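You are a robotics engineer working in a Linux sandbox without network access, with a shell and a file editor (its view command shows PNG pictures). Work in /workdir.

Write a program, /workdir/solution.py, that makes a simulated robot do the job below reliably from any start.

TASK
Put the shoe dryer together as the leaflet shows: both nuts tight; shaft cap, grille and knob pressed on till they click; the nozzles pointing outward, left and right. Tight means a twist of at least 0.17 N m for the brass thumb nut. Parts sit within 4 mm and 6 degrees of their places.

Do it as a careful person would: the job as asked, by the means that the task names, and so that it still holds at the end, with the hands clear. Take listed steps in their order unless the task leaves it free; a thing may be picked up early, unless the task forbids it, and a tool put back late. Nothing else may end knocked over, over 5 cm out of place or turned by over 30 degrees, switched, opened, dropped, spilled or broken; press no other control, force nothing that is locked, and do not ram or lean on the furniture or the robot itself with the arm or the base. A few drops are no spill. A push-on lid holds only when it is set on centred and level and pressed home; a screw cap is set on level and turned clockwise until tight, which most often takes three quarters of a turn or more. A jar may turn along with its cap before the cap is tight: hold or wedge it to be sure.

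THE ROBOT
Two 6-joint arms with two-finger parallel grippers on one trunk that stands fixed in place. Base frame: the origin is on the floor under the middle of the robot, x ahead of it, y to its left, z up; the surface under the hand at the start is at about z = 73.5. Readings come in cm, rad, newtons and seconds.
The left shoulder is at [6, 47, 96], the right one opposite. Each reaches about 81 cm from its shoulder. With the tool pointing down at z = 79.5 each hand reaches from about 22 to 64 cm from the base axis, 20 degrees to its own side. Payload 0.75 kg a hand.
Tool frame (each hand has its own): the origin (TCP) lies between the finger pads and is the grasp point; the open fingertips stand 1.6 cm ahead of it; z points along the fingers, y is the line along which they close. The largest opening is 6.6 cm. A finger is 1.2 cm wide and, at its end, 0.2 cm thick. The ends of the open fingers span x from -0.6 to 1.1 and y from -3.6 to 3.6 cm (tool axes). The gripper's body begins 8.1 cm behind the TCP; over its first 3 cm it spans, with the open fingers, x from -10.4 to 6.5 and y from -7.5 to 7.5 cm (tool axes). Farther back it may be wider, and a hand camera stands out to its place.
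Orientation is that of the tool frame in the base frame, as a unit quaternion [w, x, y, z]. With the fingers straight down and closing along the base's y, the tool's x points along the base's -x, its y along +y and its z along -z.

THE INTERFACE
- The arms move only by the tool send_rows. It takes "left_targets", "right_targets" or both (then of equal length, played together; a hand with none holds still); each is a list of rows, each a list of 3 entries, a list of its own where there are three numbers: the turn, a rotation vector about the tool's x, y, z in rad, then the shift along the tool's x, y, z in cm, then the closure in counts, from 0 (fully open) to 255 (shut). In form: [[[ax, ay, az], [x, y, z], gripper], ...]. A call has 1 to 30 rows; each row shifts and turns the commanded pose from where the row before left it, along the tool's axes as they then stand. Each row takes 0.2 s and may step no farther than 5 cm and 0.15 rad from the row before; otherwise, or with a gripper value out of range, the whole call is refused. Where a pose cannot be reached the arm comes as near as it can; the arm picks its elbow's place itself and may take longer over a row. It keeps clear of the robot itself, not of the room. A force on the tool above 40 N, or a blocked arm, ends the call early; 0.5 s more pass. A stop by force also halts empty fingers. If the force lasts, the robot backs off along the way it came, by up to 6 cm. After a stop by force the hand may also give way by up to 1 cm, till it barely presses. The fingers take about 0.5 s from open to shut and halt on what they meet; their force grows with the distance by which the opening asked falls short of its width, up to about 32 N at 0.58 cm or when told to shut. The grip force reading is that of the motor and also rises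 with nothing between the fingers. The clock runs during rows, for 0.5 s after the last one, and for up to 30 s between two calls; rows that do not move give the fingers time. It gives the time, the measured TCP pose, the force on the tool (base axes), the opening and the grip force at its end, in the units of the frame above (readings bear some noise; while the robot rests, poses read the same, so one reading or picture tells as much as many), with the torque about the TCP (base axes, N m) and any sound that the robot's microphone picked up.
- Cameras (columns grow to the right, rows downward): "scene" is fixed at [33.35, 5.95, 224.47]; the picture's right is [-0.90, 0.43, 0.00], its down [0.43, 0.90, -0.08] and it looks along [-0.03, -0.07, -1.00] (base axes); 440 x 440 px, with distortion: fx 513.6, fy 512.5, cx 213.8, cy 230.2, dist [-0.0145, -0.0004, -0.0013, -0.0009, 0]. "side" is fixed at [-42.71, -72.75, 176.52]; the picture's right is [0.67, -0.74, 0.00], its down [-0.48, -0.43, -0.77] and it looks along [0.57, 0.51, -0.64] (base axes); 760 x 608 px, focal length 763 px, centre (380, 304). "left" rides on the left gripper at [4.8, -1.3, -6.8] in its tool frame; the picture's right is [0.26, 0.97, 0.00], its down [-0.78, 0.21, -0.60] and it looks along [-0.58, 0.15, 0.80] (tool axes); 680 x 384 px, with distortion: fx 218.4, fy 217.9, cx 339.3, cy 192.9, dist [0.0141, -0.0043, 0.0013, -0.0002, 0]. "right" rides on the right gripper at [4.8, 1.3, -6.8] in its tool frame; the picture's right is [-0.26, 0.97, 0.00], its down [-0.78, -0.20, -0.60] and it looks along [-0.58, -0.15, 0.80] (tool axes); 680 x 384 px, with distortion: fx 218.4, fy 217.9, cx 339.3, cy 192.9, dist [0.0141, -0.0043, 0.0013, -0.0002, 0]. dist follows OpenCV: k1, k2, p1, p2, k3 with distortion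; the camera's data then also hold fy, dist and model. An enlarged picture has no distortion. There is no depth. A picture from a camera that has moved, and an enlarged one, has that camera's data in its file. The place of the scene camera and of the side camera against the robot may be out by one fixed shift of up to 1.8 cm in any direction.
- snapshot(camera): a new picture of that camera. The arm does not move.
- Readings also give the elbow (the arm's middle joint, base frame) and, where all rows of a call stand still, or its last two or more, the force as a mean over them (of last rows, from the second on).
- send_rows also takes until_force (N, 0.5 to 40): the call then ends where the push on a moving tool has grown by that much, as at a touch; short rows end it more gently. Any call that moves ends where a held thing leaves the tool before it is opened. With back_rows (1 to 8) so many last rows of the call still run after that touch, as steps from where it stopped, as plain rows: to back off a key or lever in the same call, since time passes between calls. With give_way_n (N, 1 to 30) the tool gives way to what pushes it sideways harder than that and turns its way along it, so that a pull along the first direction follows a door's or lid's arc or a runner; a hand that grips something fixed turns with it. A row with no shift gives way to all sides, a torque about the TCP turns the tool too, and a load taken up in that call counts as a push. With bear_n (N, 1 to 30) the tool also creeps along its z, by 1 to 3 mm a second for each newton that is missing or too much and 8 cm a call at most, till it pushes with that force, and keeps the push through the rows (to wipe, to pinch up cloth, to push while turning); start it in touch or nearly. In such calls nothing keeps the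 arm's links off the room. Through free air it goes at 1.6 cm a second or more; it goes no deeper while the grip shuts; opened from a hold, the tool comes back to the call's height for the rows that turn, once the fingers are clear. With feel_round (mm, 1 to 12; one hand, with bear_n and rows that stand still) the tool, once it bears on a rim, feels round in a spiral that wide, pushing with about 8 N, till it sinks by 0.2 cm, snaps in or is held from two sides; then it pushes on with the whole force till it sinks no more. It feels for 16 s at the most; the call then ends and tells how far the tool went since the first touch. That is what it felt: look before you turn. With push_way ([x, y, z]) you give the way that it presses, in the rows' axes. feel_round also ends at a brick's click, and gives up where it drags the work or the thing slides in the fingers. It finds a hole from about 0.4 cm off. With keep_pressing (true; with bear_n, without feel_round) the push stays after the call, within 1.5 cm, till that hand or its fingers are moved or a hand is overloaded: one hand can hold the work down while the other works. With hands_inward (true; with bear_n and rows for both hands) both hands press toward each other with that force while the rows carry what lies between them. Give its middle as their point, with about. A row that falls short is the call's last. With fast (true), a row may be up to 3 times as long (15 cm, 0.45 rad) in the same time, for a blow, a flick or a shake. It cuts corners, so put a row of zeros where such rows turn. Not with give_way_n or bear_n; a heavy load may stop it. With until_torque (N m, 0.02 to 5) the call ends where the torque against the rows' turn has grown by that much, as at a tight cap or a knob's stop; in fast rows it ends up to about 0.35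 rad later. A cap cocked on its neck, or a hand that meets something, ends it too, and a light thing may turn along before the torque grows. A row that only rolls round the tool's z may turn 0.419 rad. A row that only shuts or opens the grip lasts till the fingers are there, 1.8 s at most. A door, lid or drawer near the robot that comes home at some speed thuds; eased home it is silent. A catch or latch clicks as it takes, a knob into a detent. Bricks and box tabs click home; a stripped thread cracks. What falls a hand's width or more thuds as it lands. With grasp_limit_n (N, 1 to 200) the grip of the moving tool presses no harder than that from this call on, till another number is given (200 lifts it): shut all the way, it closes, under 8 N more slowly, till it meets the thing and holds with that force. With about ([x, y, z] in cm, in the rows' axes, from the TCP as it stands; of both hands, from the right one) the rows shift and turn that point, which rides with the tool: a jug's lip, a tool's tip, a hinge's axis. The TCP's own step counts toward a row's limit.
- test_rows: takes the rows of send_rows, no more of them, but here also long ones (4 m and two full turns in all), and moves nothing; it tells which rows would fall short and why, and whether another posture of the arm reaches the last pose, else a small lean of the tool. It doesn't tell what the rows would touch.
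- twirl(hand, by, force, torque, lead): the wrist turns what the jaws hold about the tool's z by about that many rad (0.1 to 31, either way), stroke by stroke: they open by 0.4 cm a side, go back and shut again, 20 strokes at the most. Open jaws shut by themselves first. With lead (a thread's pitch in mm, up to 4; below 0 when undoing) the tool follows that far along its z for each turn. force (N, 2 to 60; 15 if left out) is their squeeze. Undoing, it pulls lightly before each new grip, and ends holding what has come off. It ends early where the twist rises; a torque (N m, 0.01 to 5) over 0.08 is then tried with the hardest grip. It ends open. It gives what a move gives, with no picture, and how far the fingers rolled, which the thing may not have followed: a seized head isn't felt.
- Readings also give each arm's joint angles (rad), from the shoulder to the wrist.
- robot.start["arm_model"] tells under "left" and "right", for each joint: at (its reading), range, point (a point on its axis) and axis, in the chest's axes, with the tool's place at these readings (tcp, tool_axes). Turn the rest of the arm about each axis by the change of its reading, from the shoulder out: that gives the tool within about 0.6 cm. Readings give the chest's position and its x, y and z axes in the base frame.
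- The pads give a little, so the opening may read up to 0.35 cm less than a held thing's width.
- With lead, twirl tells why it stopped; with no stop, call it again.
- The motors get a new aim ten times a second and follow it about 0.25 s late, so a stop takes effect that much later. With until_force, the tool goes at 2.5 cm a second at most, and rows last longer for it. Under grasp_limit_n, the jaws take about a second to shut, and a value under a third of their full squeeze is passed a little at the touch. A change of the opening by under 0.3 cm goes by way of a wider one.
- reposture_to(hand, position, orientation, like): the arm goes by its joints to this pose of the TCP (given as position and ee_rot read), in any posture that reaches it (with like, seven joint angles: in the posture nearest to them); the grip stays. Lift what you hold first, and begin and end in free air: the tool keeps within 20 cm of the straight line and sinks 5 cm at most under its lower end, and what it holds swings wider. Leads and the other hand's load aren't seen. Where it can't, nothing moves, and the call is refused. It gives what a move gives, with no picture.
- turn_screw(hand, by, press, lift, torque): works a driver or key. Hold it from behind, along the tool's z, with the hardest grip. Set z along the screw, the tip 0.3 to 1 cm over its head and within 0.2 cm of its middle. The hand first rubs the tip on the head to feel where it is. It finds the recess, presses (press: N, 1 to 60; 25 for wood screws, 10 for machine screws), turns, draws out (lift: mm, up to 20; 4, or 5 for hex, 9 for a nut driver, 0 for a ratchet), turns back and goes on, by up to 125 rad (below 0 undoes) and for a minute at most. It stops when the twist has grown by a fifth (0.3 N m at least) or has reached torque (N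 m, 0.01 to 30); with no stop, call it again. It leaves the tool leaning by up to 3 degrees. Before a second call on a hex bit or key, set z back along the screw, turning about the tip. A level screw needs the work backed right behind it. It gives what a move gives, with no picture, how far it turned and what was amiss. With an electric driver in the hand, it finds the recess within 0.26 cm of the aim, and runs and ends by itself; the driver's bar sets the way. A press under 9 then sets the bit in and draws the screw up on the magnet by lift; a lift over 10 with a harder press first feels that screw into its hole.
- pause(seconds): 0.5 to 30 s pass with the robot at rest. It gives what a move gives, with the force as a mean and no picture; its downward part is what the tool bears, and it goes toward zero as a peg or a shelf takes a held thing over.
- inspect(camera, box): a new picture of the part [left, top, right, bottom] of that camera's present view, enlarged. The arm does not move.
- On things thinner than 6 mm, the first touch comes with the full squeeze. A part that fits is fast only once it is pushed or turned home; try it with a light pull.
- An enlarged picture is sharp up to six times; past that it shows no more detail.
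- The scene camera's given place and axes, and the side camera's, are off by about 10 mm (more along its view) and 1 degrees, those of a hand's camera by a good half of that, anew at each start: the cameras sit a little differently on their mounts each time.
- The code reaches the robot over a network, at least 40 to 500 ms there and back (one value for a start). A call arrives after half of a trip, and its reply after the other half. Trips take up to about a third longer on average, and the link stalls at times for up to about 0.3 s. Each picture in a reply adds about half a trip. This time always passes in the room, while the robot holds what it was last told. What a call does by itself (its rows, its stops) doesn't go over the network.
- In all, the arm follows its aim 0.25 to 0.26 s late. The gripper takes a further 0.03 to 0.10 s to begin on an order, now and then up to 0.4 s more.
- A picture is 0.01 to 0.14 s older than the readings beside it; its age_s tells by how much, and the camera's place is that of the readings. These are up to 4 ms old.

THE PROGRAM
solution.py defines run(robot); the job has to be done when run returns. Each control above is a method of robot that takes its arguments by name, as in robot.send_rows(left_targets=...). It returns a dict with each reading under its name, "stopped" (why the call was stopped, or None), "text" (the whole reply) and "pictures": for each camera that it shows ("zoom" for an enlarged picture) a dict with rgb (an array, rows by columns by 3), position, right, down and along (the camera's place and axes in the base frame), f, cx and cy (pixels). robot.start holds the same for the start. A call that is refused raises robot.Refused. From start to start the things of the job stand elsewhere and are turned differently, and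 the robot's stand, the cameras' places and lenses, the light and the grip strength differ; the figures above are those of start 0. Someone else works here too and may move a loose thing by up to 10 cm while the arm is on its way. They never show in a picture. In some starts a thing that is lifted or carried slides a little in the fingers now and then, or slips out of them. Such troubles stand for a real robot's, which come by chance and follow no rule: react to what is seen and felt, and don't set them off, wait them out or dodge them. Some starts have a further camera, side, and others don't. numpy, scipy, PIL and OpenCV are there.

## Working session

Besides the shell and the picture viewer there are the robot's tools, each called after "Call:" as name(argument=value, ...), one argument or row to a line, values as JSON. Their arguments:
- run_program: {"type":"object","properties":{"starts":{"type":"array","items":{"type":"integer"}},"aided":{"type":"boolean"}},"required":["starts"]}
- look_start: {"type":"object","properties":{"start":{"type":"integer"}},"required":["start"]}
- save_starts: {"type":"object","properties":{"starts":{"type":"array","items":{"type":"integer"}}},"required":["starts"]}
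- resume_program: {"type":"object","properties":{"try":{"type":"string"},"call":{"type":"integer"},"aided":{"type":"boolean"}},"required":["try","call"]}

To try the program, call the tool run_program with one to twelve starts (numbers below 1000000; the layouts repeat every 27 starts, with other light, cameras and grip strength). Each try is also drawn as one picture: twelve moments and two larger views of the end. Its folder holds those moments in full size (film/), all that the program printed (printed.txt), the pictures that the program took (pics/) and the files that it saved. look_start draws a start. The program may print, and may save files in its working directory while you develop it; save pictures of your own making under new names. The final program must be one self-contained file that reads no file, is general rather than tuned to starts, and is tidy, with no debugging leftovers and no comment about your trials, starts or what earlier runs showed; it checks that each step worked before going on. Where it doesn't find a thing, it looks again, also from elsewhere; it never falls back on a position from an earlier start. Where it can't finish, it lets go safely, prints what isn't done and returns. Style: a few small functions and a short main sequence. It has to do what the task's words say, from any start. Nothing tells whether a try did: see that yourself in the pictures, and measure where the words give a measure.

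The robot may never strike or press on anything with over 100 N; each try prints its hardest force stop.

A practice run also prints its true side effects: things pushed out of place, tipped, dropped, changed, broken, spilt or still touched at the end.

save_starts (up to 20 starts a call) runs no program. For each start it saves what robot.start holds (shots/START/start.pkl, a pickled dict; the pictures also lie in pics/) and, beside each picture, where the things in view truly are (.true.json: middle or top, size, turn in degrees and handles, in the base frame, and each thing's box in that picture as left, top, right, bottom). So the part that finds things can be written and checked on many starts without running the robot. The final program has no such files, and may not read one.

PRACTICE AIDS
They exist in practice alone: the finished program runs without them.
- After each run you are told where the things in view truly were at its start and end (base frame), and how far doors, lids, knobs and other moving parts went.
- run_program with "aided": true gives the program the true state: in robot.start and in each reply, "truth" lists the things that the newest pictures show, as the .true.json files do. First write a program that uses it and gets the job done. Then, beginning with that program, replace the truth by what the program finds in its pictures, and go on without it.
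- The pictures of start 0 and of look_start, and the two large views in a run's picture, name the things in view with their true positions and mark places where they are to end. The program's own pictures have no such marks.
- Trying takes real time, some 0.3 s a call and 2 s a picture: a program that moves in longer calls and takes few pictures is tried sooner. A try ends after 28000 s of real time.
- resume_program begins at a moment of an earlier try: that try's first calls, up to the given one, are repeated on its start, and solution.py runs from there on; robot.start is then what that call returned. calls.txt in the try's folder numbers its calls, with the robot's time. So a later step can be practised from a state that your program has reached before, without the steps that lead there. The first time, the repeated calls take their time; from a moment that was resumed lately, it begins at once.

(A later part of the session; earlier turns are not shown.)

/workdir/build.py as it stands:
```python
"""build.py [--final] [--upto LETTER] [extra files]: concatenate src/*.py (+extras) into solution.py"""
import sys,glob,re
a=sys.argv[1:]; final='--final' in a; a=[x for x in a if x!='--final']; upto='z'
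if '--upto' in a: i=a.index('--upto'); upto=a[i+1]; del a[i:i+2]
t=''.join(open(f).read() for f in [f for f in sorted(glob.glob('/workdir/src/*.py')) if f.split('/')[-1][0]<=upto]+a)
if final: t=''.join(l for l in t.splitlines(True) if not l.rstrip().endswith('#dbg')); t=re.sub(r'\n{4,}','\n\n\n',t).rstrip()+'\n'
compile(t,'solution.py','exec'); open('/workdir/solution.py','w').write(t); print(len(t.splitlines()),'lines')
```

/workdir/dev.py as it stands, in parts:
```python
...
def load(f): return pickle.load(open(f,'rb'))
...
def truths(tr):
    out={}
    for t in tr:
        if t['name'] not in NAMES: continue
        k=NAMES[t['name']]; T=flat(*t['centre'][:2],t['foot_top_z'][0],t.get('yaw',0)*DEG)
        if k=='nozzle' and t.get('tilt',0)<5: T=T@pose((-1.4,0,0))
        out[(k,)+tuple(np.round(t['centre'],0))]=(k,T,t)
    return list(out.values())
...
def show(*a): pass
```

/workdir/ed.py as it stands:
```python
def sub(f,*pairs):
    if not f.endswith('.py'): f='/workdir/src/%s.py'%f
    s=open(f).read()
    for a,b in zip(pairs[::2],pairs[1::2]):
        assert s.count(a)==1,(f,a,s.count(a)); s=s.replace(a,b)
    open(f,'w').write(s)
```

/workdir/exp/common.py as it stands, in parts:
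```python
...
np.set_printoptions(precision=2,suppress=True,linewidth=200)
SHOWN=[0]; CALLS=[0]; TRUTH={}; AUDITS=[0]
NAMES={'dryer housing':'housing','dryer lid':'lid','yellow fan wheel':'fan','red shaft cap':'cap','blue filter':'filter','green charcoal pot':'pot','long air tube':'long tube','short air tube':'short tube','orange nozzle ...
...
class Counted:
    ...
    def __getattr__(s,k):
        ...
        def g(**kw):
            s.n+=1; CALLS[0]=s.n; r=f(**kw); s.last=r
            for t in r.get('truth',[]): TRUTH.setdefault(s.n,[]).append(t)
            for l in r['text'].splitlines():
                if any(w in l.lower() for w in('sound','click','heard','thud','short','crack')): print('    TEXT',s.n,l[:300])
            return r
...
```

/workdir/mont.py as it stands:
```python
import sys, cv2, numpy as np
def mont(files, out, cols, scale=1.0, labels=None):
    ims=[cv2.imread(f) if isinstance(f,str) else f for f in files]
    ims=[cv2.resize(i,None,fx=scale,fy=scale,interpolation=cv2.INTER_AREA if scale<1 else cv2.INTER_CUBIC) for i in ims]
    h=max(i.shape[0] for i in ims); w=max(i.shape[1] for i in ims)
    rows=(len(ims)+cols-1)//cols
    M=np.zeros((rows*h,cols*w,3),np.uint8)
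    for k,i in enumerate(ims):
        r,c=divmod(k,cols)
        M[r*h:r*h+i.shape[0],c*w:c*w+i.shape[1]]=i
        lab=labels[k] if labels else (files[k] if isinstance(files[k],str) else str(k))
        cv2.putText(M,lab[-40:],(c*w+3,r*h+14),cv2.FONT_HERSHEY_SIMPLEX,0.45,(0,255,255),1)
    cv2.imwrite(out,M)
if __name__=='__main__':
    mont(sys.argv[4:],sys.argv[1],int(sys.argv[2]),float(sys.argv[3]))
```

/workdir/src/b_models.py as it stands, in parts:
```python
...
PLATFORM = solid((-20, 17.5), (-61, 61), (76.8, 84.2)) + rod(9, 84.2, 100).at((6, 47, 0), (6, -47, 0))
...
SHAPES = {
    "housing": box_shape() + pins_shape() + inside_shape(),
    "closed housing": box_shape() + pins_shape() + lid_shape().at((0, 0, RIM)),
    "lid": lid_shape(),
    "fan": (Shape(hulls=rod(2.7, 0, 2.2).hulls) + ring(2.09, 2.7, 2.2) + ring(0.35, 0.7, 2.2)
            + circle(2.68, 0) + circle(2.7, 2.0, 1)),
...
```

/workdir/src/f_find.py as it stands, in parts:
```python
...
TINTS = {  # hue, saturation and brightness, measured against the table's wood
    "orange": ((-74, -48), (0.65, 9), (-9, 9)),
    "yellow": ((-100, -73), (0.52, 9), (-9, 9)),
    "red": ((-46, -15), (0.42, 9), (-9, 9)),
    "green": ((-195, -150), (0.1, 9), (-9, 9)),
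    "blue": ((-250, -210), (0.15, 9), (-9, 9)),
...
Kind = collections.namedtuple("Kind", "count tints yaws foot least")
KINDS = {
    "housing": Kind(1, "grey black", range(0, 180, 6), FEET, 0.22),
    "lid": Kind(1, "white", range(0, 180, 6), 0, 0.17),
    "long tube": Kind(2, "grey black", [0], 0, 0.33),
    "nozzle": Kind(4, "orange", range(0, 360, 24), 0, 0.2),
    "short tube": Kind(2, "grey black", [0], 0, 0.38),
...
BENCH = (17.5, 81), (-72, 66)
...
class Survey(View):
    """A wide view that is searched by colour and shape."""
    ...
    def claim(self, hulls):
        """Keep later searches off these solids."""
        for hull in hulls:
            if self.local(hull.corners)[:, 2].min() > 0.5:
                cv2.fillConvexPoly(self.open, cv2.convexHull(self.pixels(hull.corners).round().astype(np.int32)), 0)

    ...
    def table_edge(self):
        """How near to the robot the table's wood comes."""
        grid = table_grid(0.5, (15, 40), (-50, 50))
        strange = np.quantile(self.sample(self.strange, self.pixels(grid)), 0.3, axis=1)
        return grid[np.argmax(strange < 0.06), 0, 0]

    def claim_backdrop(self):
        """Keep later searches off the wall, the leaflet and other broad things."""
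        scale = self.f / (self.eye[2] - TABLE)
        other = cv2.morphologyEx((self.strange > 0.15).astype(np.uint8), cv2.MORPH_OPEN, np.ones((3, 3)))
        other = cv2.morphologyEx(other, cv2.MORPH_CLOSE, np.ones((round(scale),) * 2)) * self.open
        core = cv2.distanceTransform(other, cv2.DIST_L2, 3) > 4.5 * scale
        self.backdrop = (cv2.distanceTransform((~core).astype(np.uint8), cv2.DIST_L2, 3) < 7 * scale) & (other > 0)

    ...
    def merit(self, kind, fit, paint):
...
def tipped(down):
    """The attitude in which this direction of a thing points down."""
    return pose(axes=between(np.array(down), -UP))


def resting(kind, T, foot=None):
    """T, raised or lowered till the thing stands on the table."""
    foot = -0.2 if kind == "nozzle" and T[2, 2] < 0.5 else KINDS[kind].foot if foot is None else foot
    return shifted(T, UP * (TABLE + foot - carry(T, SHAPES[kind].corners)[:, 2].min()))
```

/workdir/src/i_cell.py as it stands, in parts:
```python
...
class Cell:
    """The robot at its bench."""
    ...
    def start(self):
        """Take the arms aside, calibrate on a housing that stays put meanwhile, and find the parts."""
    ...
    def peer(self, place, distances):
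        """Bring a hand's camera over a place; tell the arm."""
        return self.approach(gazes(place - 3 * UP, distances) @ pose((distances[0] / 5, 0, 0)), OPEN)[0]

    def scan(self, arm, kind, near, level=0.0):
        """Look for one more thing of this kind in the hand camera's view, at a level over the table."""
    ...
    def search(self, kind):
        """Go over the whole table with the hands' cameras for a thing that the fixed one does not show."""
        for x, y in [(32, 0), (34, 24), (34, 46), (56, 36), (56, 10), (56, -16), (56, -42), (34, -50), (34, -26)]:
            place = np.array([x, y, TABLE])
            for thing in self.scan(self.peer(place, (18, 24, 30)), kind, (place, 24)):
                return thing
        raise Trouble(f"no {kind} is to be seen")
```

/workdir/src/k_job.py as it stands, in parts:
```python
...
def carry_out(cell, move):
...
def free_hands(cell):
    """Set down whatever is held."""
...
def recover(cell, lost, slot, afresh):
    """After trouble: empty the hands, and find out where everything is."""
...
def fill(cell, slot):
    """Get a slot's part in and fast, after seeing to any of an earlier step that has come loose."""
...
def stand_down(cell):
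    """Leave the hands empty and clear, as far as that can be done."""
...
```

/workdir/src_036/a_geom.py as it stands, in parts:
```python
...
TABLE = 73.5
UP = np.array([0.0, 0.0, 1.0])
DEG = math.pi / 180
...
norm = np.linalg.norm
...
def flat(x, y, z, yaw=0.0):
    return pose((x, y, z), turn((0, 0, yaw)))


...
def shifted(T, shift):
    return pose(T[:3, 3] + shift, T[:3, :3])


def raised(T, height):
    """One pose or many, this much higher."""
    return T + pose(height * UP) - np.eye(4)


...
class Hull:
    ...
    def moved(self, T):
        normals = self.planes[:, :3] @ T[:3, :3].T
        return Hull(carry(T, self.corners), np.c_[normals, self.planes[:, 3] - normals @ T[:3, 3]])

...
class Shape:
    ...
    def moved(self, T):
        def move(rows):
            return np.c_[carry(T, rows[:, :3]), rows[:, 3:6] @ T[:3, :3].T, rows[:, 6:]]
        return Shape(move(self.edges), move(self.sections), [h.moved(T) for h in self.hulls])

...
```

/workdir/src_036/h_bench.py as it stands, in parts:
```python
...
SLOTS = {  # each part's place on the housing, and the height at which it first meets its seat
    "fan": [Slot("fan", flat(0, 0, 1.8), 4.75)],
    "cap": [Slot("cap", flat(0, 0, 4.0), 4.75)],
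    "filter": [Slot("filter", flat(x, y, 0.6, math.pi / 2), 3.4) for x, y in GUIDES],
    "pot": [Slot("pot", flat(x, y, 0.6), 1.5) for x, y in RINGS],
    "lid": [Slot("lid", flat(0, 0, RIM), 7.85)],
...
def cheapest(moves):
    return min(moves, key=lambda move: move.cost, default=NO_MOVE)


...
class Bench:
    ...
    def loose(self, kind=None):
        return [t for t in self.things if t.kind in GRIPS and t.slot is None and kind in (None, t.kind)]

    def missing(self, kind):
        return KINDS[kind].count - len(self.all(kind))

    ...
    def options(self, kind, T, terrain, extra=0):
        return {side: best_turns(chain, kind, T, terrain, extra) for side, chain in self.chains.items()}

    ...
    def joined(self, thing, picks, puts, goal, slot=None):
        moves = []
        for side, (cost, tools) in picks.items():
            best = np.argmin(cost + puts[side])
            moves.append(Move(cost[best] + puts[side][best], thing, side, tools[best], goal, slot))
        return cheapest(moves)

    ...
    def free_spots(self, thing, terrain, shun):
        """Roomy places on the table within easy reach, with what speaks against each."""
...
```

```bash
cd /workdir; cat > t76.py <<'E'
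from dev import *
import io,contextlib
cv2.setNumThreads(1)
fs={f.split('start')[1].split('/')[0]:f for f in sorted(glob.glob('runs/*/over0.pkl'))}
if len(sys.argv)>2:
    TINTS['dusky']=((-270,90),(0,0.3),(-9,-0.2))
    for k in('long tube','short tube'): KINDS[k]=KINDS[k]._replace(tints='grey dusky black')
for s,f in list(fs.items())[int(sys.argv[1])::2]:
    d=load(f); tr=truths(d['truth'])
    if not tr: continue
    v=Survey(d['pic'],d['camera'],PLATFORM.hulls); v.edge=v.table_edge()
    v.claim([h.moved(T) for k,T,t in tr if k in('housing','lid') for h in SHAPES['closed housing' if k=='housing' else k].hulls]); v.claim_backdrop()
    def who(T):
        k,S,_=min(tr,key=lambda x:norm((x[1]-T)[:2,3])); r=norm((S-T)[:2,3])
        return k[0].upper() if r<1.3 else k[0] if r<6 and 'tube' in k else '?'
    out=[]
    for kind in 'grille','long tube','short tube':
        fits=v.search(kind,[-UP],None); o=[]
        for n in range(KINDS[kind].count+1):
            paint=v.paint(KINDS[kind].tints); m=[v.merit(kind,f,paint) for f in fits]; f=fits[np.argmax(m)]
            o.append('%s%d'%(who(f.T),100*max(m)))
            if n<KINDS[kind].count: H=[h.moved(f.T) for h in SHAPES[kind].hulls]; v.claim(H); v.blockers+=H
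        out.append(' '.join(o))
    print('L%02d'%(int(s)%27),s,' | '.join(out),flush=True)
E
time (timeout 280 python t76.py 0 & timeout 280 python t76.py 1; wait) | sort > /tmp/a.txt;  (timeout 280 python t76.py 0 1 & timeout 280 python t76.py 1 1; wait) | sort | cut -d'|' -f2- > /tmp/b.txt; paste /tmp/a.txt /tmp/b.txt
```

```text
L00 189 ?65 ?37 | L63 L61 s33 | S64 S60 ?19	 L63 L61 s33 | S64 S60 ?19
L00 27 ?60 ?18 | L55 L52 ?20 | S67 S63 ?15	 L55 L52 ?20 | S67 S63 ?15
L00 81 ?53 ?18 | L59 L56 ?19 | S63 S61 ?18	 L58 L56 ?16 | S63 S61 ?21
L01 163 ?62 ?19 | L62 L60 s34 | S63 S57 ?10	 L62 L60 s34 | S63 S57 ?16
L01 217 ?64 ?30 | L58 L51 ?24 | S56 S55 ?25	 L58 L54 s27 | S56 S55 ?21
L01 244 ?66 ?19 | L66 L65 s26 | S64 S60 ?14	 L66 L65 s29 | S64 S60 ?12
L01 28 ?65 s18 | L62 L61 s29 | S60 S59 ?7	 L62 L61 s30 | S60 S59 ?30
L01 55 ?64 ?29 | L66 L65 s30 | S66 S62 ?21	 L66 L65 s30 | S66 S62 ?21
L02 191 ?72 s19 | L62 L54 s27 | S59 S53 ?3	 L62 L54 s27 | S60 S53 ?15
L02 29 ?73 l25 | L53 L51 ?19 | S67 S55 ?16	 L53 L51 ?22 | S67 S55 ?22
L02 83 ?73 s24 | L65 L59 s30 | S63 S59 ?15	 L65 L59 s31 | S63 S59 ?15
L03 165 ?71 s19 | L63 L58 s25 | S61 S61 ?16	 L63 L58 s26 | S61 S61 ?16
L03 219 ?69 ?36 | L51 L48 ?25 | S63 S58 ?23	 L56 L51 ?25 | S63 S58 ?23
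L03 57 ?73 l20 | L62 L62 s15 | S60 S58 ?16	 L62 L62 s16 | S60 S58 ?20
L03 84 ?72 ?33 | L65 L64 s29 | S60 S59 P20	 L65 L64 s29 | S60 S59 ?21
L04 166 ?61 ?19 | L64 L61 s30 | S63 S61 ?21	 L64 L62 s30 | S63 S61 ?21
L04 31 ?66 ?32 | L58 ?16 s15 | S65 ?12 ?12	 L58 ?16 s16 | S65 ?12 ?12
L05 194 ?64 l19 | L63 L51 ?28 | S64 S61 ?21	 L63 L51 ?28 | S64 S61 ?21
L05 248 ?70 ?35 | L52 L41 ?21 | S63 S61 ?18	 L52 L42 s22 | S63 S61 ?18
L05 86 ?71 ?33 | L58 L46 s22 | S62 S57 ?23	 L60 L58 s26 | S62 S57 ?23
L06 195 ?68 s25 | L65 L64 s30 | S67 S61 ?9	 L65 L64 s32 | S67 S61 ?14
L06 87 ?64 s21 | L63 L61 s30 | S65 S65 ?18	 L63 L61 s30 | S65 S65 ?20
L07 196 ?63 l19 | L63 L63 S45 | S60 S56 ?21	 L63 L63 S48 | S60 S56 ?21
L07 34 ?60 l21 | L66 L64 S29 | S60 S58 ?33	 L66 L64 S32 | S60 S58 ?26
L07 61 ?64 ?34 | L66 L65 s33 | S61 S23 ?20	 L66 L65 s33 | S61 S23 ?20
L07 88 ?66 ?36 | L51 L49 s25 | S56 S19 ?18	 L49 L42 s28 | S56 S19 ?17
L08 170 ?67 l21 | L69 L62 s27 | S65 S64 ?22	 L69 L62 s28 | S65 S64 ?22
L08 35 ?66 ?18 | L59 L54 s28 | S61 S57 ?18	 L59 L55 s28 | S61 S57 ?19
L09 171 ?61 s19 | L68 L62 ?23 | S70 S68 ?13	 L68 L62 ?25 | S70 S68 ?13
L09 225 ?57 ?38 | L62 L62 s21 | S65 S60 ?20	 L62 L62 s22 | S65 S60 ?19
L09 252 ?65 l20 | L58 L57 s27 | S63 S61 ?12	 L58 L57 s27 | S63 S61 ?14
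L09 36 ?67 ?32 | L56 L56 s31 | S66 S61 ?25	 L56 L56 s31 | S66 S61 ?25
L10 253 ?67 ?31 | L61 L39 S21 | S65 S60 ?22	 L61 L39 S23 | S65 S60 ?22
L10 91 ?65 ?25 | L56 s29 L15 | s62 ?21 L20	 L56 s29 L17 | s62 ?23 L19
L11 173 ?74 ?22 | L61 L61 s28 | S64 S63 ?10	 L61 L60 s29 | S64 S63 ?14
L11 38 ?67 ?34 | L56 L54 s30 | S60 S55 ?18	 L56 L56 s30 | S60 S55 ?19
L11 65 ?72 ?36 | L62 L57 ?20 | S62 S58 ?26	 L62 L57 ?20 | S62 S58 ?26
L12 93 ?70 ?24 | l62 L59 s29 | S64 S47 ?23	 l62 L59 s30 | S64 S48 ?22
L13 229 ?63 s21 | L55 L39 s30 | S65 S60 ?20	 L56 L41 s30 | S65 S60 ?21
L13 40 ?75 s26 | L54 L52 S21 | S53 S52 ?21	 L55 L54 S24 | S54 S53 ?21
L13 67 ?58 s22 | L50 L46 s26 | S50 S50 ?16	 L50 L46 s26 | S50 S50 ?18
L13 94 ?70 S23 | L59 L57 s27 | S61 S60 ?22	 L59 L57 s29 | S61 S60 ?22
L14 230 ?74 s19 | L57 L55 s26 | S57 S57 ?24	 L57 L55 s26 | S57 S57 ?25
L14 257 ?36 ?19 | L62 L60 s19 | S60 S57 ?15	 L63 L60 s20 | S60 S57 ?19
L14 41 ?75 ?33 | L56 L53 S19 | S54 S50 ?20	 L56 L53 ?25 | S54 S50 ?27
L14 95 ?73 ?17 | L58 L56 s27 | S62 S58 ?15	 L58 L56 s27 | S62 S58 ?16
L15 96 ?40 l20 | L63 L54 ?19 | S61 S58 ?23	 L63 L54 ?19 | S61 S58 ?23
L16 232 ?68 S24 | l68 L62 s47 | S64 S61 ?23	 l68 L63 s49 | S64 S61 ?23
L16 43 ?63 s22 | L58 l56 s29 | s56 s55 ?11	 L58 l56 s29 | s56 s55 ?12
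L16 97 ?66 s24 | l67 l65 s29 | s64 s62 ?14	 l67 l65 s29 | s64 s62 ?17
L17 98 ?69 s24 | L57 L53 s26 | S53 S53 ?7	 L57 L53 s27 | S53 S53 ?16
L18 261 ?71 S23 | L64 L59 ?25 | S59 S58 ?21	 L66 L59 ?25 | S59 S58 ?21
L18 99 ?72 ?34 | L54 L44 S37 | S56 S54 ?23	 L54 L44 S37 | S56 S54 ?23
L19 181 ?75 l23 | L66 L59 s29 | S66 S61 ?23	 L66 L59 s30 | S66 S61 ?25
L19 208 ?73 l20 | L62 L54 s30 | S60 S58 ?15	 L62 L54 s30 | S60 S58 ?20
L19 235 ?77 l23 | L64 L59 s19 | S65 S62 ?21	 L64 L60 s20 | S65 S62 ?21
L19 46 ?77 l22 | L63 L58 S19 | S63 S60 ?19	 L63 L58 S20 | S63 S60 ?20
L20 182 ?62 s18 | L65 L63 s29 | S68 S66 ?10	 L65 L63 s29 | S68 S66 ?11
L20 47 ?59 l22 | L64 L59 s26 | S64 S62 ?22	 L64 L59 s26 | S64 S62 ?22
L20 74 ?64 S19 | L58 L56 s30 | S61 S61 ?9	 L58 L56 s30 | S61 S61 ?15
L21 156 ?69 ?33 | L56 L56 s29 | S56 S51 ?20	 L56 L56 s29 | S56 S51 ?20
L22 103 ?68 ?34 | L54 L49 ?23 | S59 S58 ?24	 L54 L49 ?24 | S59 S58 ?24
L22 265 ?70 ?38 | L62 L40 S37 | S57 S55 ?22	 L62 L55 S39 | S57 S55 ?22
L22 49 ?73 s19 | L65 L62 s28 | S67 S60 ?7	 L65 L62 s28 | S67 S60 ?7
L23 158 ?63 l21 | L61 L60 s28 | S60 S58 ?16	 L61 L60 s28 | S60 S58 ?17
L24 159 ?65 s23 | L63 L60 s28 | S59 S59 ?9	 L64 L60 s30 | S59 S59 l11
L24 186 ?61 ?31 | L64 L61 s26 | S57 S56 ?20	 L64 L61 ?29 | S57 S56 ?27
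L24 78 ?65 s24 | L63 L61 s29 | S58 S56 ?19	 L63 L61 s30 | S58 S56 ?31
L25 106 ?69 s19 | L63 L61 s28 | S62 S61 ?21	 L63 L61 s28 | S62 S61 ?25
L25 241 ?69 s21 | L62 L61 s32 | S62 S61 ?11	 L62 L61 s32 | S62 S61 ?13
L25 52 ?66 s19 | L62 L61 s29 | S62 S59 ?29	 L62 L61 s30 | S62 S59 ?29
L26 188 ?58 s23 | L67 L67 s27 | S68 S67 ?19	 L67 L67 ?30 | S68 S67 ?26
L26 242 ?65 S19 | L63 L63 s29 | S60 S50 ?17	 L63 L63 s29 | S60 S49 ?18
L26 269 ?58 s21 | L60 L59 S21 | S59 S56 ?18	 L60 L59 S21 | S59 S56 ?19
L26 53 ?65 S21 | L64 L64 S32 | S60 S55 ?26	 L64 L64 S48 | S60 S55 ?26
real	1m9.351s
user	2m13.235s
sys	0m1.100s
```

```bash
cd /workdir; for s in 253 257 261 269; do grep -B9 SEARCHED runs/037_start$s/log.txt | cut -c1-120; done; grep -A1 "found \(knob\|nut\|cap\|grille\)" runs/03[4-7]*/log.txt | grep -B1 "\[o" | grep found | cut -c1-120;  grep -A6 "^MOVE knob" runs/03[46]*/log.txt | grep "track knob" | awk '{print $4}' | sort | tr '\n' ' '
```

```text
  housing 0.72 255 [-0.04 -0.19 -0.08] [ 0.15 -0.08  0.56]
     [o088] c579
  track nut 0.62 144 0.62 [-0.01  0.24  0.03] [0.19 0.34 0.  ]
     [o089] c580
  TIGHT 2 40.2 [-0.08 -0.05  0.  ]
== done nut call 580 cpu 31 wall 687
  travel left [28.4  0.  91.5] risk 0.6 16
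  found knob 0.38 [24.02 -8.34 73.5 ] 1.0
     [o090] c582
SEARCHED [24.02 -8.34 73.5 ]
== done nut call 502 cpu 37 wall 644
  travel right [28.4  0.  91.5] risk 1.3 39
     [o086] c505
  travel right [ 24. -66. 106.] risk 1.1 32
  travel left [30.4 24.  91.5] risk 0.9 27
     [o087] c509
  travel left [30.4 46.  91.5] risk 0.4 12
  found knob 0.42 [50.12 51.66 73.5 ] 1.0
     [o088] c511
SEARCHED [50.12 51.66 73.5 ]
  travel left [28.4  0.  91.5] risk 0.6 16
     [o101] c595
  travel left [30.4 24.  91.5] risk 0.5 14
     [o102] c597
  travel left [30.4 46.  91.5] risk 0.4 12
     [o103] c599
  travel left [52.4 36.  91.5] risk 0.5 14
  found knob 0.37 [81.45 25.81 73.5 ] 1.0
     [o104] c601
SEARCHED [81.45 25.81 73.5 ]
     [o081] c499
  travel right [ 24. -66. 106.] risk 1.1 32
  travel left [30.4 24.  91.5] risk 0.9 27
     [o082] c503
  travel left [30.4 46.  91.5] risk 0.4 12
     [o083] c505
  travel left [52.4 36.  91.5] risk 0.5 14
  found knob 0.33 [79.8  27.58 73.5 ] 1.0
     [o084] c507
SEARCHED [79.8  27.58 73.5 ]
runs/034_start103/log.txt:  found knob 0.62 [ 62.21 -32.84  73.5 ] 1.0
runs/034_start103/log.txt:  found nut 0.56 [ 26.14 -45.33  73.5 ] 1.0
runs/034_start103/log.txt:  found knob 0.62 [ 62.22 -32.83  73.5 ] 1.0
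runs/034_start103/log.txt:  found knob 0.62 [ 62.22 -32.83  73.5 ] 1.0
runs/034_start165/log.txt:  found cap 0.81 [31.06 -1.33 73.5 ] 1.0
runs/034_start170/log.txt:  found knob 0.62 [ 38.65 -33.38  73.5 ] 1.0
runs/034_start181/log.txt:  found cap 0.76 [29.37 -4.92 73.5 ] 1.0
runs/034_start182/log.txt:  found knob 0.62 [ 58.94 -34.65  73.5 ] 1.0
runs/034_start186/log.txt:  found grille 0.62 [ 35.53 -51.61  73.5 ] 1.0
runs/034_start186/log.txt:  found nut 0.64 [ 46.43 -53.05  73.5 ] 1.0
runs/034_start188/log.txt:  found nut 0.66 [ 35.05 -36.17  73.5 ] 1.0
runs/035_start189/log.txt:  found nut 0.82 [26.29 11.16 73.5 ] 1.0
runs/035_start189/log.txt:  found nut 0.48 [44.33 59.77 73.9 ] 0.69
runs/035_start189/log.txt:  found nut 0.46 [29.92 56.72 73.9 ] 0.69
runs/035_start189/log.txt:  found cap 0.78 [30.56 18.96 73.5 ] 1.0
runs/035_start189/log.txt:  found nut 0.52 [79.1  24.79 74.69] 0.0
runs/035_start189/log.txt:  found cap 0.78 [30.56 18.96 73.5 ] 1.0
runs/035_start189/log.txt:  found cap 0.78 [30.56 18.96 73.5 ] 1.0
runs/035_start191/log.txt:  found nut 0.43 [36.55 32.08 73.5 ] 1.0
runs/035_start191/log.txt:  found nut 0.51 [37.6 32.  73.9] 0.69
runs/035_start191/log.txt:  found nut 0.74 [37.76 32.27 73.5 ] 1.0
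runs/035_start194/log.txt:  found nut 0.75 [27.58 -4.79 73.5 ] 1.0
runs/035_start194/log.txt:  found cap 0.69 [58.62  5.55 73.5 ] 1.0
runs/035_start194/log.txt:  found cap 0.69 [58.54  5.63 73.5 ] 1.0
runs/035_start194/log.txt:  found cap 0.69 [58.42  5.5  73.5 ] 1.0
runs/035_start194/log.txt:  found knob 0.32 [24.14 14.39 74.7 ] -0.0
runs/035_start195/log.txt:  found nut 0.75 [ 26.71 -26.78  73.5 ] 1.0
runs/035_start195/log.txt:  found knob 0.62 [ 26.57 -33.32  73.5 ] 1.0
runs/035_start195/log.txt:  found cap 0.64 [57.04 17.8  73.5 ] 1.0
runs/035_start195/log.txt:  found cap 0.63 [57.04 17.8  73.5 ] 1.0
runs/035_start195/log.txt:  found cap 0.64 [57.04 17.8  73.5 ] 1.0
runs/035_start196/log.txt:  found nut 0.71 [ 54.72 -28.88  73.5 ] 1.0
runs/035_start208/log.txt:  found nut 0.45 [40.26 63.3  73.9 ] 0.69
runs/035_start208/log.txt:  found nut 0.47 [51.99 14.1  74.69] -0.0
runs/036_start194/log.txt:  found nut 0.67 [ 30.26 -31.87  73.5 ] 1.0
runs/036_start194/log.txt:  found knob 0.44 [ 48.43 -29.16  73.5 ] 1.0
runs/036_start217/log.txt:  found knob 0.6 [ 58.5 -32.1  73.5] 1.0
runs/036_start230/log.txt:  found knob 0.52 [ 64.7  -35.71  73.5 ] 1.0
runs/036_start242/log.txt:  found nut 0.75 [45.29 -2.21 80.3 ] 1.0
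runs/037_start244/log.txt:  found nut 0.74 [28.64  6.5  73.5 ] 1.0
runs/037_start244/log.txt:  found cap 0.82 [29.79 -2.84 73.5 ] 1.0
runs/037_start253/log.txt:  found knob 0.38 [24.02 -8.34 73.5 ] 1.0
runs/037_start257/log.txt:  found grille 0.46 [ 31.99 -24.81  73.5 ] 1.0
runs/037_start257/log.txt:  found knob 0.42 [50.12 51.66 73.5 ] 1.0
runs/037_start261/log.txt:  found knob 0.37 [81.45 25.81 73.5 ] 1.0
runs/037_start269/log.txt:  found knob 0.33 [79.8  27.58 73.5 ] 1.0
0.33 0.6 0.61 0.61 0.65 0.67 0.67 0.68 0.68 0.68 0.68 0.71 0.71 0.71 0.71 0.71 0.71 0.72 0.72 0.72 0.72 0.73 0.73 0.73 0.74 0.74 0.74 0.75 0.75 0.76 0.77 0.77 0.77 0.77 0.77 0.77 0.77 0.78 0.78 0.78 0.78 0.79 0.79 0.79 0.8 0.8 0.81 0.81 0.81 
```

```bash
cd /workdir; python - <<'E'
from ed import sub
sub('f_find','''    "black": ((-270''','''    "dusky": ((-270, 90), (0, 0.3), (-9, -0.2)),
    "black": ((-270''','''    "long tube": Kind(2, "grey black", [0], 0, 0.33),
''','''    "grille": Kind(1, "grey black", [0], 0, 0.43),
    "long tube": Kind(2, "grey dusky black", [0], 0, 0.35),
''','''Kind(2, "grey black", [0], 0, 0.38)''','''Kind(2, "grey dusky black", [0], 0, 0.38)''','''0.35),
    "grille": Kind(1, "grey black", [0], 0, 0.43),
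    "nut"''','''0.35),
    "nut"''','''self.edge, self.level, self.ghosts, self.strays = BENCH[0][0], 0.0, [], ()''','''self.edge, self.level, self.least, self.ghosts, self.strays = BENCH[0][0], 0.0, 0.0, [], ()''',
'''            if max(merits) < least:''','''            if max(merits) < max(least, self.least):''')
sub('i_cell','''    def scan(self, arm, kind, near, level=0.0):''','''    def scan(self, arm, kind, near, level=0.0, least=0.0):''',
'''        view.edge, view.level, view.ghosts, view.strays = self.edge, level, self.bench.ghosts, self.bench.strays
''','''        view.edge, view.level, view.least = self.edge, level, least
        view.ghosts, view.strays = self.bench.ghosts, self.bench.strays
''','''does not show."""
        for x, y in [(32, 0), (34, 24), (34, 46), (56, 36), (56, 10), (56, -16), (56, -42), (34, -50), (34, -26)]:
            place = np.array([x, y, TABLE])
            for thing in self.scan(self.peer(place, (18, 24, 30)), kind, (place, 24)):
''','''does not show.
        Only a second round, from other places, makes do with a faint likeness."""
        spots = [(32, 0), (34, -26), (34, -50), (56, -42), (56, -16), (56, 10), (56, 36), (34, 46), (34, 24)]
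        for (least, shift), spot in itertools.product([(0.5, 0), (0, -3)], spots):
            place = np.r_[np.add(spot, shift), TABLE]
            for thing in self.scan(self.peer(place, (18, 24, 30)), kind, (place, 24), least=least):
''')
sub('k_job','''        for _ in range(bench.missing(kind)):
            cell.search(kind)
''','''        with contextlib.suppress(Trouble):
            while bench.missing(kind):
                cell.search(kind)
''')
E
head -30 src/a_geom.py; cat exp/full.py
```

```text
import collections
import copy
import functools
import itertools
import math
import re

import cv2
import numpy as np
from scipy.interpolate import CubicSpline
from scipy.spatial import ConvexHull
from scipy.spatial.transform import Rotation

TABLE = 73.5
UP = np.array([0.0, 0.0, 1.0])
DEG = math.pi / 180
inv = np.linalg.inv
norm = np.linalg.norm


# ---------------------------------------------------------------- poses

def pose(place=(0, 0, 0), axes=None):
    T = np.eye(4)
    T[:3, 3] = place
    if axes is not None:
        T[:3, :3] = axes
    return T


import time
T0=time.time(); _run=run
@logged
def run(robot): _run(Counted(robot))
```

```bash
cd /workdir; sed -i 's/^import copy$/import contextlib\nimport copy/' src/a_geom.py; python - <<'E'
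s=open('exp/common.py').read()
s=s.replace("            s.n+=1; CALLS[0]=s.n;","            if s.n>CAP[0]: raise SystemError('call cap')\n            s.n+=1; CALLS[0]=s.n;").replace("SHOWN=[0];","CAP=[2600]; SHOWN=[0];")
open('exp/common.py','w').write(s)
E
cat > exp/flip.py <<'E'
import time
T0=time.time(); CAP[0]=650
def flip(cell,nut):
    b=cell.bench
    for down in (1,0,0),(0.001,0,1):
        terrain=b.terrain(nut); picks=b.options('nut',nut.T,terrain); moves=[]
        for against,place in itertools.islice(b.free_spots(nut,terrain,()),6):
            for a in range(0,360,45):
                T=resting('nut',shifted(flat(0,0,0,a*DEG)@tipped(down),place),0)
                puts={s:c for s,(c,_) in b.options('nut',T,terrain).items()}
                moves.append(b.joined(nut,picks,puts,T))
        carry_out(cell,cheapest(moves))
def tighten(cell,nut): nut.fast=True
@logged
def run(robot):
    cell=Cell(Counted(robot)); cell.start()
    for k in ('fan','cap','filter','pot','lid'): del SLOTS[k]
    try:
        cell.bench.things=[t for t in cell.bench.things if t.kind!='knob']; print('SEARCHED',cell.search('knob').T[:3,3])
        for nut in cell.bench.loose('nut'):
            try: flip(cell,nut)
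            except Trouble as t: print('INJECT FAILED',t)
            print('INJECT',nut.T[:3,2]); free_hands(cell); nut.T=raised(nut.T,3); recover(cell,[nut],None,False)
        for slot in SLOTS['nut']: fill(cell,slot)
    finally: stand_down(cell)
E
python build.py exp/common.py exp/flip.py && python lint.py; for d in runs/036_*; do wc -l < $d/calls.txt; done | tr '\n' ' '
```

```text
2721 lines
unused START
unused brief
unused restore
1184 1237 1429 1413 1867 1132 1286 1346 1321 1193 1306 941 
```

Call:
run_program(
  starts=[189,191,208,274,276,287],
)

```text
start 189: the program ran to its end; ended at 105 s after 55 calls; force stops 0; side effects: none; picture: runs/038_start189/film.png
truly, at the start (base frame, cm): dryer housing middle [41.8, -4.6, 77.5], turned -83.0 degrees; yellow fan wheel middle [27.2, -5.1, 74.6], turned -95.0 degrees; blue filter middle [26.5, 39.0, 76.5], turned -4.0 degrees; green charcoal pot middle [34.5, 23.5, 75.6], turned -85.0 degrees; blue filter middle [26.2, 34.6, 76.5], turned -4.0 degrees; green charcoal pot middle [26.1, 21.5, 75.6], turned 157.0 degrees; dryer lid middle [48.9, 26.8, 74.8], turned -86.0 degrees; long air tube middle [60.8, -31.9, 80.6], turned 93.0 degrees; orange nozzle middle [42.1, -23.0, 77.9], turned 180.0 degrees; long air tube middle [54.6, -23.8, 80.6], turned -57.0 degrees; orange nozzle middle [34.3, -25.0, 77.1], turned -85.0 degrees; short air tube middle [26.4, -28.9, 77.6], turned -129.0 degrees; orange nozzle middle [32.4, -44.1, 77.1], turned 130.0 degrees; short air tube middle [61.6, -14.4, 77.6], turned 8.0 degrees; orange nozzle middle [59.3, -48.9, 77.1], turned 171.0 degrees; red shaft cap middle [31.1, 18.8, 74.2], turned 100.0 degrees
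truly, at the end (base frame, cm): dryer housing middle [41.8, -4.6, 77.5], turned -83.0 degrees; yellow fan wheel middle [27.2, -5.1, 74.6], turned -95.0 degrees; blue filter middle [26.5, 39.0, 76.5], turned -4.0 degrees; green charcoal pot middle [34.5, 23.5, 75.6], turned -85.0 degrees; blue filter middle [26.2, 34.6, 76.5], turned -4.0 degrees; green charcoal pot middle [26.1, 21.5, 75.6], turned 157.0 degrees; dryer lid middle [48.9, 26.8, 74.8], turned -86.0 degrees; long air tube middle [60.8, -31.9, 80.6], turned 93.0 degrees; orange nozzle middle [42.1, -23.0, 77.9], turned 180.0 degrees; long air tube middle [54.6, -23.8, 80.6], turned -57.0 degrees; orange nozzle middle [34.3, -25.0, 77.1], turned -85.0 degrees; short air tube middle [26.4, -28.9, 77.6], turned -129.0 degrees; orange nozzle middle [32.4, -44.1, 77.1], turned 130.0 degrees; short air tube middle [61.6, -14.4, 77.6], turned 8.0 degrees; orange nozzle middle [59.3, -48.9, 77.1], turned 171.0 degrees; red shaft cap middle [31.1, 18.8, 74.2], turned 100.0 degrees

start 191: the program ran to its end; ended at 120 s after 57 calls; force stops 0; side effects: none; picture: runs/038_start191/film.png
truly, at the start (base frame, cm): dryer housing middle [44.0, 6.5, 77.5], turned -90.0 degrees; yellow fan wheel middle [58.0, 1.8, 74.6], turned -73.0 degrees; blue filter middle [34.5, 37.1, 76.5], turned -31.0 degrees; green charcoal pot middle [29.4, -0.1, 75.6], turned -158.0 degrees; blue filter middle [32.2, 33.3, 76.5], turned -31.0 degrees; green charcoal pot middle [23.1, 18.3, 75.6], turned 163.0 degrees; dryer lid middle [55.6, 38.6, 74.8], turned -89.0 degrees; long air tube middle [30.3, -24.8, 80.6], turned 1.0 degrees; orange nozzle middle [46.5, -11.9, 77.9], turned -145.0 degrees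; long air tube middle [66.8, -11.3, 80.6], turned 71.0 degrees; orange nozzle middle [53.2, -16.5, 77.1], turned -80.0 degrees; short air tube middle [60.6, -19.4, 77.6], turned -16.0 degrees; orange nozzle middle [53.5, -25.7, 77.1], turned -64.0 degrees; short air tube middle [35.9, -16.1, 77.6], turned 123.0 degrees; orange nozzle middle [49.9, -42.3, 77.1], turned -108.0 degrees; red shaft cap middle [32.9, 24.0, 74.2], turned -63.0 degrees
truly, at the end (base frame, cm): dryer housing middle [44.0, 6.5, 77.5], turned -90.0 degrees; yellow fan wheel middle [58.0, 1.8, 74.6], turned -73.0 degrees; blue filter middle [34.5, 37.1, 76.5], turned -31.0 degrees; green charcoal pot middle [29.4, -0.1, 75.6], turned -158.0 degrees; blue filter middle [32.2, 33.3, 76.5], turned -31.0 degrees; green charcoal pot middle [23.1, 18.3, 75.6], turned 163.0 degrees; dryer lid middle [55.6, 38.6, 74.8], turned -89.0 degrees; long air tube middle [30.3, -24.8, 80.6], turned 1.0 degrees; orange nozzle middle [46.5, -11.9, 77.9], turned -145.0 degrees; long air tube middle [66.8, -11.3, 80.6], turned 71.0 degrees; orange nozzle middle [53.2, -16.5, 77.1], turned -80.0 degrees; short air tube middle [60.6, -19.4, 77.6], turned -16.0 degrees; orange nozzle middle [53.5, -25.7, 77.1], turned -64.0 degrees; short air tube middle [35.9, -16.1, 77.6], turned 123.0 degrees; orange nozzle middle [49.9, -42.3, 77.1], turned -108.0 degrees; red shaft cap middle [32.9, 24.0, 74.2], turned -63.0 degrees

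start 208: the program ran to its end; ended at 147 s after 69 calls; force stops 0; side effects: none; picture: runs/038_start208/film.png
truly, at the start (base frame, cm): dryer housing middle [39.0, 6.5, 77.5], turned -90.0 degrees; yellow fan wheel middle [22.0, 19.4, 74.6], turned 95.0 degrees; blue filter middle [23.8, 40.2, 76.5], turned 3.0 degrees; green charcoal pot middle [22.0, 50.1, 75.6], turned 126.0 degrees; blue filter middle [24.0, 35.8, 76.5], turned 3.0 degrees; green charcoal pot middle [54.5, 6.5, 75.6], turned -73.0 degrees; dryer lid middle [42.3, 38.9, 74.8], turned -71.0 degrees; long air tube middle [50.2, -23.3, 80.6], turned 29.0 degrees; orange nozzle middle [53.0, -17.9, 75.0], turned -11.0 degrees; long air tube middle [21.3, -23.0, 80.6], turned 34.0 degrees; orange nozzle middle [37.3, -18.6, 77.9], turned 176.0 degrees; short air tube middle [28.6, -30.4, 77.6], turned -152.0 degrees; orange nozzle middle [36.8, -25.6, 77.9], turned 176.0 degrees; short air tube middle [56.2, -10.5, 77.6], turned -103.0 degrees; orange nozzle middle [46.2, -39.9, 77.1], turned -20.0 degrees; red shaft cap middle [20.3, -5.8, 74.2], turned 94.0 degrees
truly, at the end (base frame, cm): dryer housing middle [39.0, 6.5, 77.5], turned -90.0 degrees; yellow fan wheel middle [22.0, 19.4, 74.6], turned 95.0 degrees; blue filter middle [23.8, 40.2, 76.5], turned 3.0 degrees; green charcoal pot middle [22.0, 50.1, 75.6], turned 126.0 degrees; blue filter middle [24.0, 35.8, 76.5], turned 3.0 degrees; green charcoal pot middle [54.5, 6.5, 75.6], turned -73.0 degrees; dryer lid middle [42.3, 38.9, 74.8], turned -71.0 degrees; long air tube middle [50.2, -23.3, 80.6], turned 29.0 degrees; orange nozzle middle [53.0, -17.9, 75.0], turned -11.0 degrees; long air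 tube middle [21.3, -23.0, 80.6], turned 34.0 degrees; orange nozzle middle [37.3, -18.6, 77.9], turned 176.0 degrees; short air tube middle [28.6, -30.4, 77.6], turned -152.0 degrees; orange nozzle middle [36.8, -25.6, 77.9], turned 176.0 degrees; short air tube middle [56.2, -10.5, 77.6], turned -103.0 degrees; orange nozzle middle [46.2, -39.9, 77.1], turned -20.0 degrees; red shaft cap middle [20.3, -5.8, 74.2], turned 94.0 degrees

start 274: the program ran to its end; ended at 429 s after 231 calls; force stops 0; side effects: none; picture: runs/038_start274/film.png
truly, at the start (base frame, cm): dryer housing middle [39.2, -9.2, 77.5], turned 177.0 degrees; yellow fan wheel middle [20.2, 11.9, 74.6], turned -35.0 degrees; blue filter middle [31.8, 35.6, 76.5], turned -11.0 degrees; green charcoal pot middle [29.5, 19.9, 75.6], turned 97.0 degrees; blue filter middle [31.0, 31.3, 76.5], turned -11.0 degrees; green charcoal pot middle [25.8, 3.9, 75.6], turned -8.0 degrees; dryer lid middle [48.0, 17.5, 74.8], turned 81.0 degrees; long air tube middle [52.6, -31.3, 80.6], turned 72.0 degrees; orange nozzle middle [36.6, -22.5, 77.1], turned -26.0 degrees; long air tube middle [58.7, -25.6, 80.6], turned 166.0 degrees; orange nozzle middle [36.4, -31.1, 77.1], turned 34.0 degrees; short air tube middle [68.0, -45.9, 77.6], turned 96.0 degrees; orange nozzle middle [55.3, -40.7, 77.1], turned 159.0 degrees; short air tube middle [27.8, -32.6, 77.6], turned -144.0 degrees; orange nozzle middle [37.4, -42.7, 77.1], turned 124.0 degrees; red shaft cap middle [34.8, 11.6, 74.2], turned -166.0 degrees
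truly, at the end (base frame, cm): dryer housing middle [39.2, -9.3, 77.5], turned 177.0 degrees; yellow fan wheel middle [20.2, 11.9, 74.6], turned -35.0 degrees; blue filter middle [31.8, 35.6, 76.5], turned -11.0 degrees; green charcoal pot middle [29.5, 19.9, 75.6], turned 97.0 degrees; blue filter middle [31.0, 31.3, 76.5], turned -11.0 degrees; green charcoal pot middle [25.8, 3.9, 75.6], turned -8.0 degrees; dryer lid middle [48.0, 17.5, 74.8], turned 81.0 degrees; long air tube middle [52.6, -31.3, 80.6], turned 72.0 degrees; orange nozzle middle [36.6, -22.5, 77.1], turned -26.0 degrees; long air tube middle [58.7, -25.6, 80.6], turned 166.0 degrees; orange nozzle middle [36.4, -31.1, 77.1], turned 34.0 degrees; short air tube middle [68.0, -45.9, 77.6], turned 96.0 degrees; orange nozzle middle [55.3, -40.7, 77.1], turned 159.0 degrees; short air tube middle [27.8, -32.6, 77.6], turned -144.0 degrees; orange nozzle middle [37.4, -42.7, 77.1], turned 124.0 degrees; red shaft cap middle [34.8, 11.6, 74.2], turned -166.0 degrees

start 276: the program ran to its end; ended at 97 s after 44 calls; force stops 0; side effects: none; picture: runs/038_start276/film.png
truly, at the start (base frame, cm): dryer housing middle [44.0, 1.5, 77.5], turned -90.0 degrees; yellow fan wheel middle [26.2, 14.9, 74.6], turned 82.0 degrees; blue filter middle [30.2, 41.4, 76.5], turned -15.0 degrees; green charcoal pot middle [27.5, 2.4, 75.6], turned -58.0 degrees; blue filter middle [29.1, 37.2, 76.5], turned -15.0 degrees; green charcoal pot middle [34.1, 21.6, 75.6], turned -165.0 degrees; dryer lid middle [50.6, 34.9, 74.8], turned -92.0 degrees; long air tube middle [56.7, -17.8, 80.6], turned 94.0 degrees; orange nozzle middle [34.5, -16.5, 77.1], turned 162.0 degrees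; long air tube middle [52.4, -25.9, 80.6], turned -149.0 degrees; orange nozzle middle [43.2, -23.3, 77.9], turned -52.0 degrees; short air tube middle [30.2, -6.9, 77.6], turned -105.0 degrees; orange nozzle middle [34.8, -40.2, 77.1], turned -100.0 degrees; short air tube middle [56.2, 1.0, 77.6], turned 105.0 degrees; orange nozzle middle [56.3, -42.9, 77.1], turned 152.0 degrees; red shaft cap middle [56.4, 17.6, 74.2], turned -141.0 degrees
truly, at the end (base frame, cm): dryer housing middle [44.0, 1.5, 77.5], turned -90.0 degrees; yellow fan wheel middle [26.2, 14.9, 74.6], turned 82.0 degrees; blue filter middle [30.2, 41.4, 76.5], turned -15.0 degrees; green charcoal pot middle [27.5, 2.4, 75.6], turned -58.0 degrees; blue filter middle [29.1, 37.2, 76.5], turned -15.0 degrees; green charcoal pot middle [34.1, 21.6, 75.6], turned -165.0 degrees; dryer lid middle [50.6, 34.9, 74.8], turned -92.0 degrees; long air tube middle [56.7, -17.8, 80.6], turned 94.0 degrees; orange nozzle middle [34.5, -16.5, 77.1], turned 162.0 degrees; long air tube middle [52.4, -25.9, 80.6], turned -149.0 degrees; orange nozzle middle [43.2, -23.3, 77.9], turned -52.0 degrees; short air tube middle [30.2, -6.9, 77.6], turned -105.0 degrees; orange nozzle middle [34.8, -40.2, 77.1], turned -100.0 degrees; short air tube middle [56.2, 1.0, 77.6], turned 105.0 degrees; orange nozzle middle [56.3, -42.9, 77.1], turned 152.0 degrees; red shaft cap middle [56.4, 17.6, 74.2], turned -141.0 degrees

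start 287: the program ran to its end; ended at 90 s after 46 calls; force stops 0; side effects: none; picture: runs/038_start287/film.png
truly, at the start (base frame, cm): dryer housing middle [44.0, 6.5, 77.5], turned -90.0 degrees; yellow fan wheel middle [25.8, 25.1, 74.6], turned -13.0 degrees; blue filter middle [29.4, 45.2, 76.5], turned -3.0 degrees; green charcoal pot middle [27.8, 33.6, 75.6], turned -158.0 degrees; blue filter middle [29.1, 40.8, 76.5], turned -3.0 degrees; green charcoal pot middle [23.0, 11.9, 75.6], turned -157.0 degrees; dryer lid middle [46.1, 39.6, 74.8], turned -101.0 degrees; long air tube middle [65.0, -13.2, 80.6], turned -33.0 degrees; orange nozzle middle [45.8, -15.0, 77.9], turned 85.0 degrees; long air tube middle [69.2, -34.2, 80.6], turned 107.0 degrees; orange nozzle middle [28.6, -10.0, 77.1], turned 28.0 degrees; short air tube middle [60.9, -28.8, 77.6], turned 7.0 degrees; orange nozzle middle [30.0, -19.2, 77.1], turned -170.0 degrees; short air tube middle [30.1, 3.5, 77.6], turned -114.0 degrees; orange nozzle middle [40.9, -38.6, 77.1], turned -14.0 degrees; red shaft cap middle [31.5, 21.2, 74.2], turned -156.0 degrees
truly, at the end (base frame, cm): dryer housing middle [44.0, 6.5, 77.5], turned -90.0 degrees; yellow fan wheel middle [25.8, 25.1, 74.6], turned -13.0 degrees; blue filter middle [29.4, 45.2, 76.5], turned -3.0 degrees; green charcoal pot middle [27.8, 33.6, 75.6], turned -158.0 degrees; blue filter middle [29.1, 40.8, 76.5], turned -3.0 degrees; green charcoal pot middle [23.0, 11.9, 75.6], turned -157.0 degrees; dryer lid middle [46.1, 39.6, 74.8], turned -101.0 degrees; long air tube middle [65.0, -13.2, 80.6], turned -33.0 degrees; orange nozzle middle [45.8, -15.0, 77.9], turned 85.0 degrees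; long air tube middle [69.2, -34.2, 80.6], turned 107.0 degrees; orange nozzle middle [28.6, -10.0, 77.1], turned 28.0 degrees; short air tube middle [60.9, -28.8, 77.6], turned 7.0 degrees; orange nozzle middle [30.0, -19.2, 77.1], turned -170.0 degrees; short air tube middle [30.1, 3.5, 77.6], turned -114.0 degrees; orange nozzle middle [40.9, -38.6, 77.1], turned -14.0 degrees; red shaft cap middle [31.5, 21.2, 74.2], turned -156.0 degrees
```

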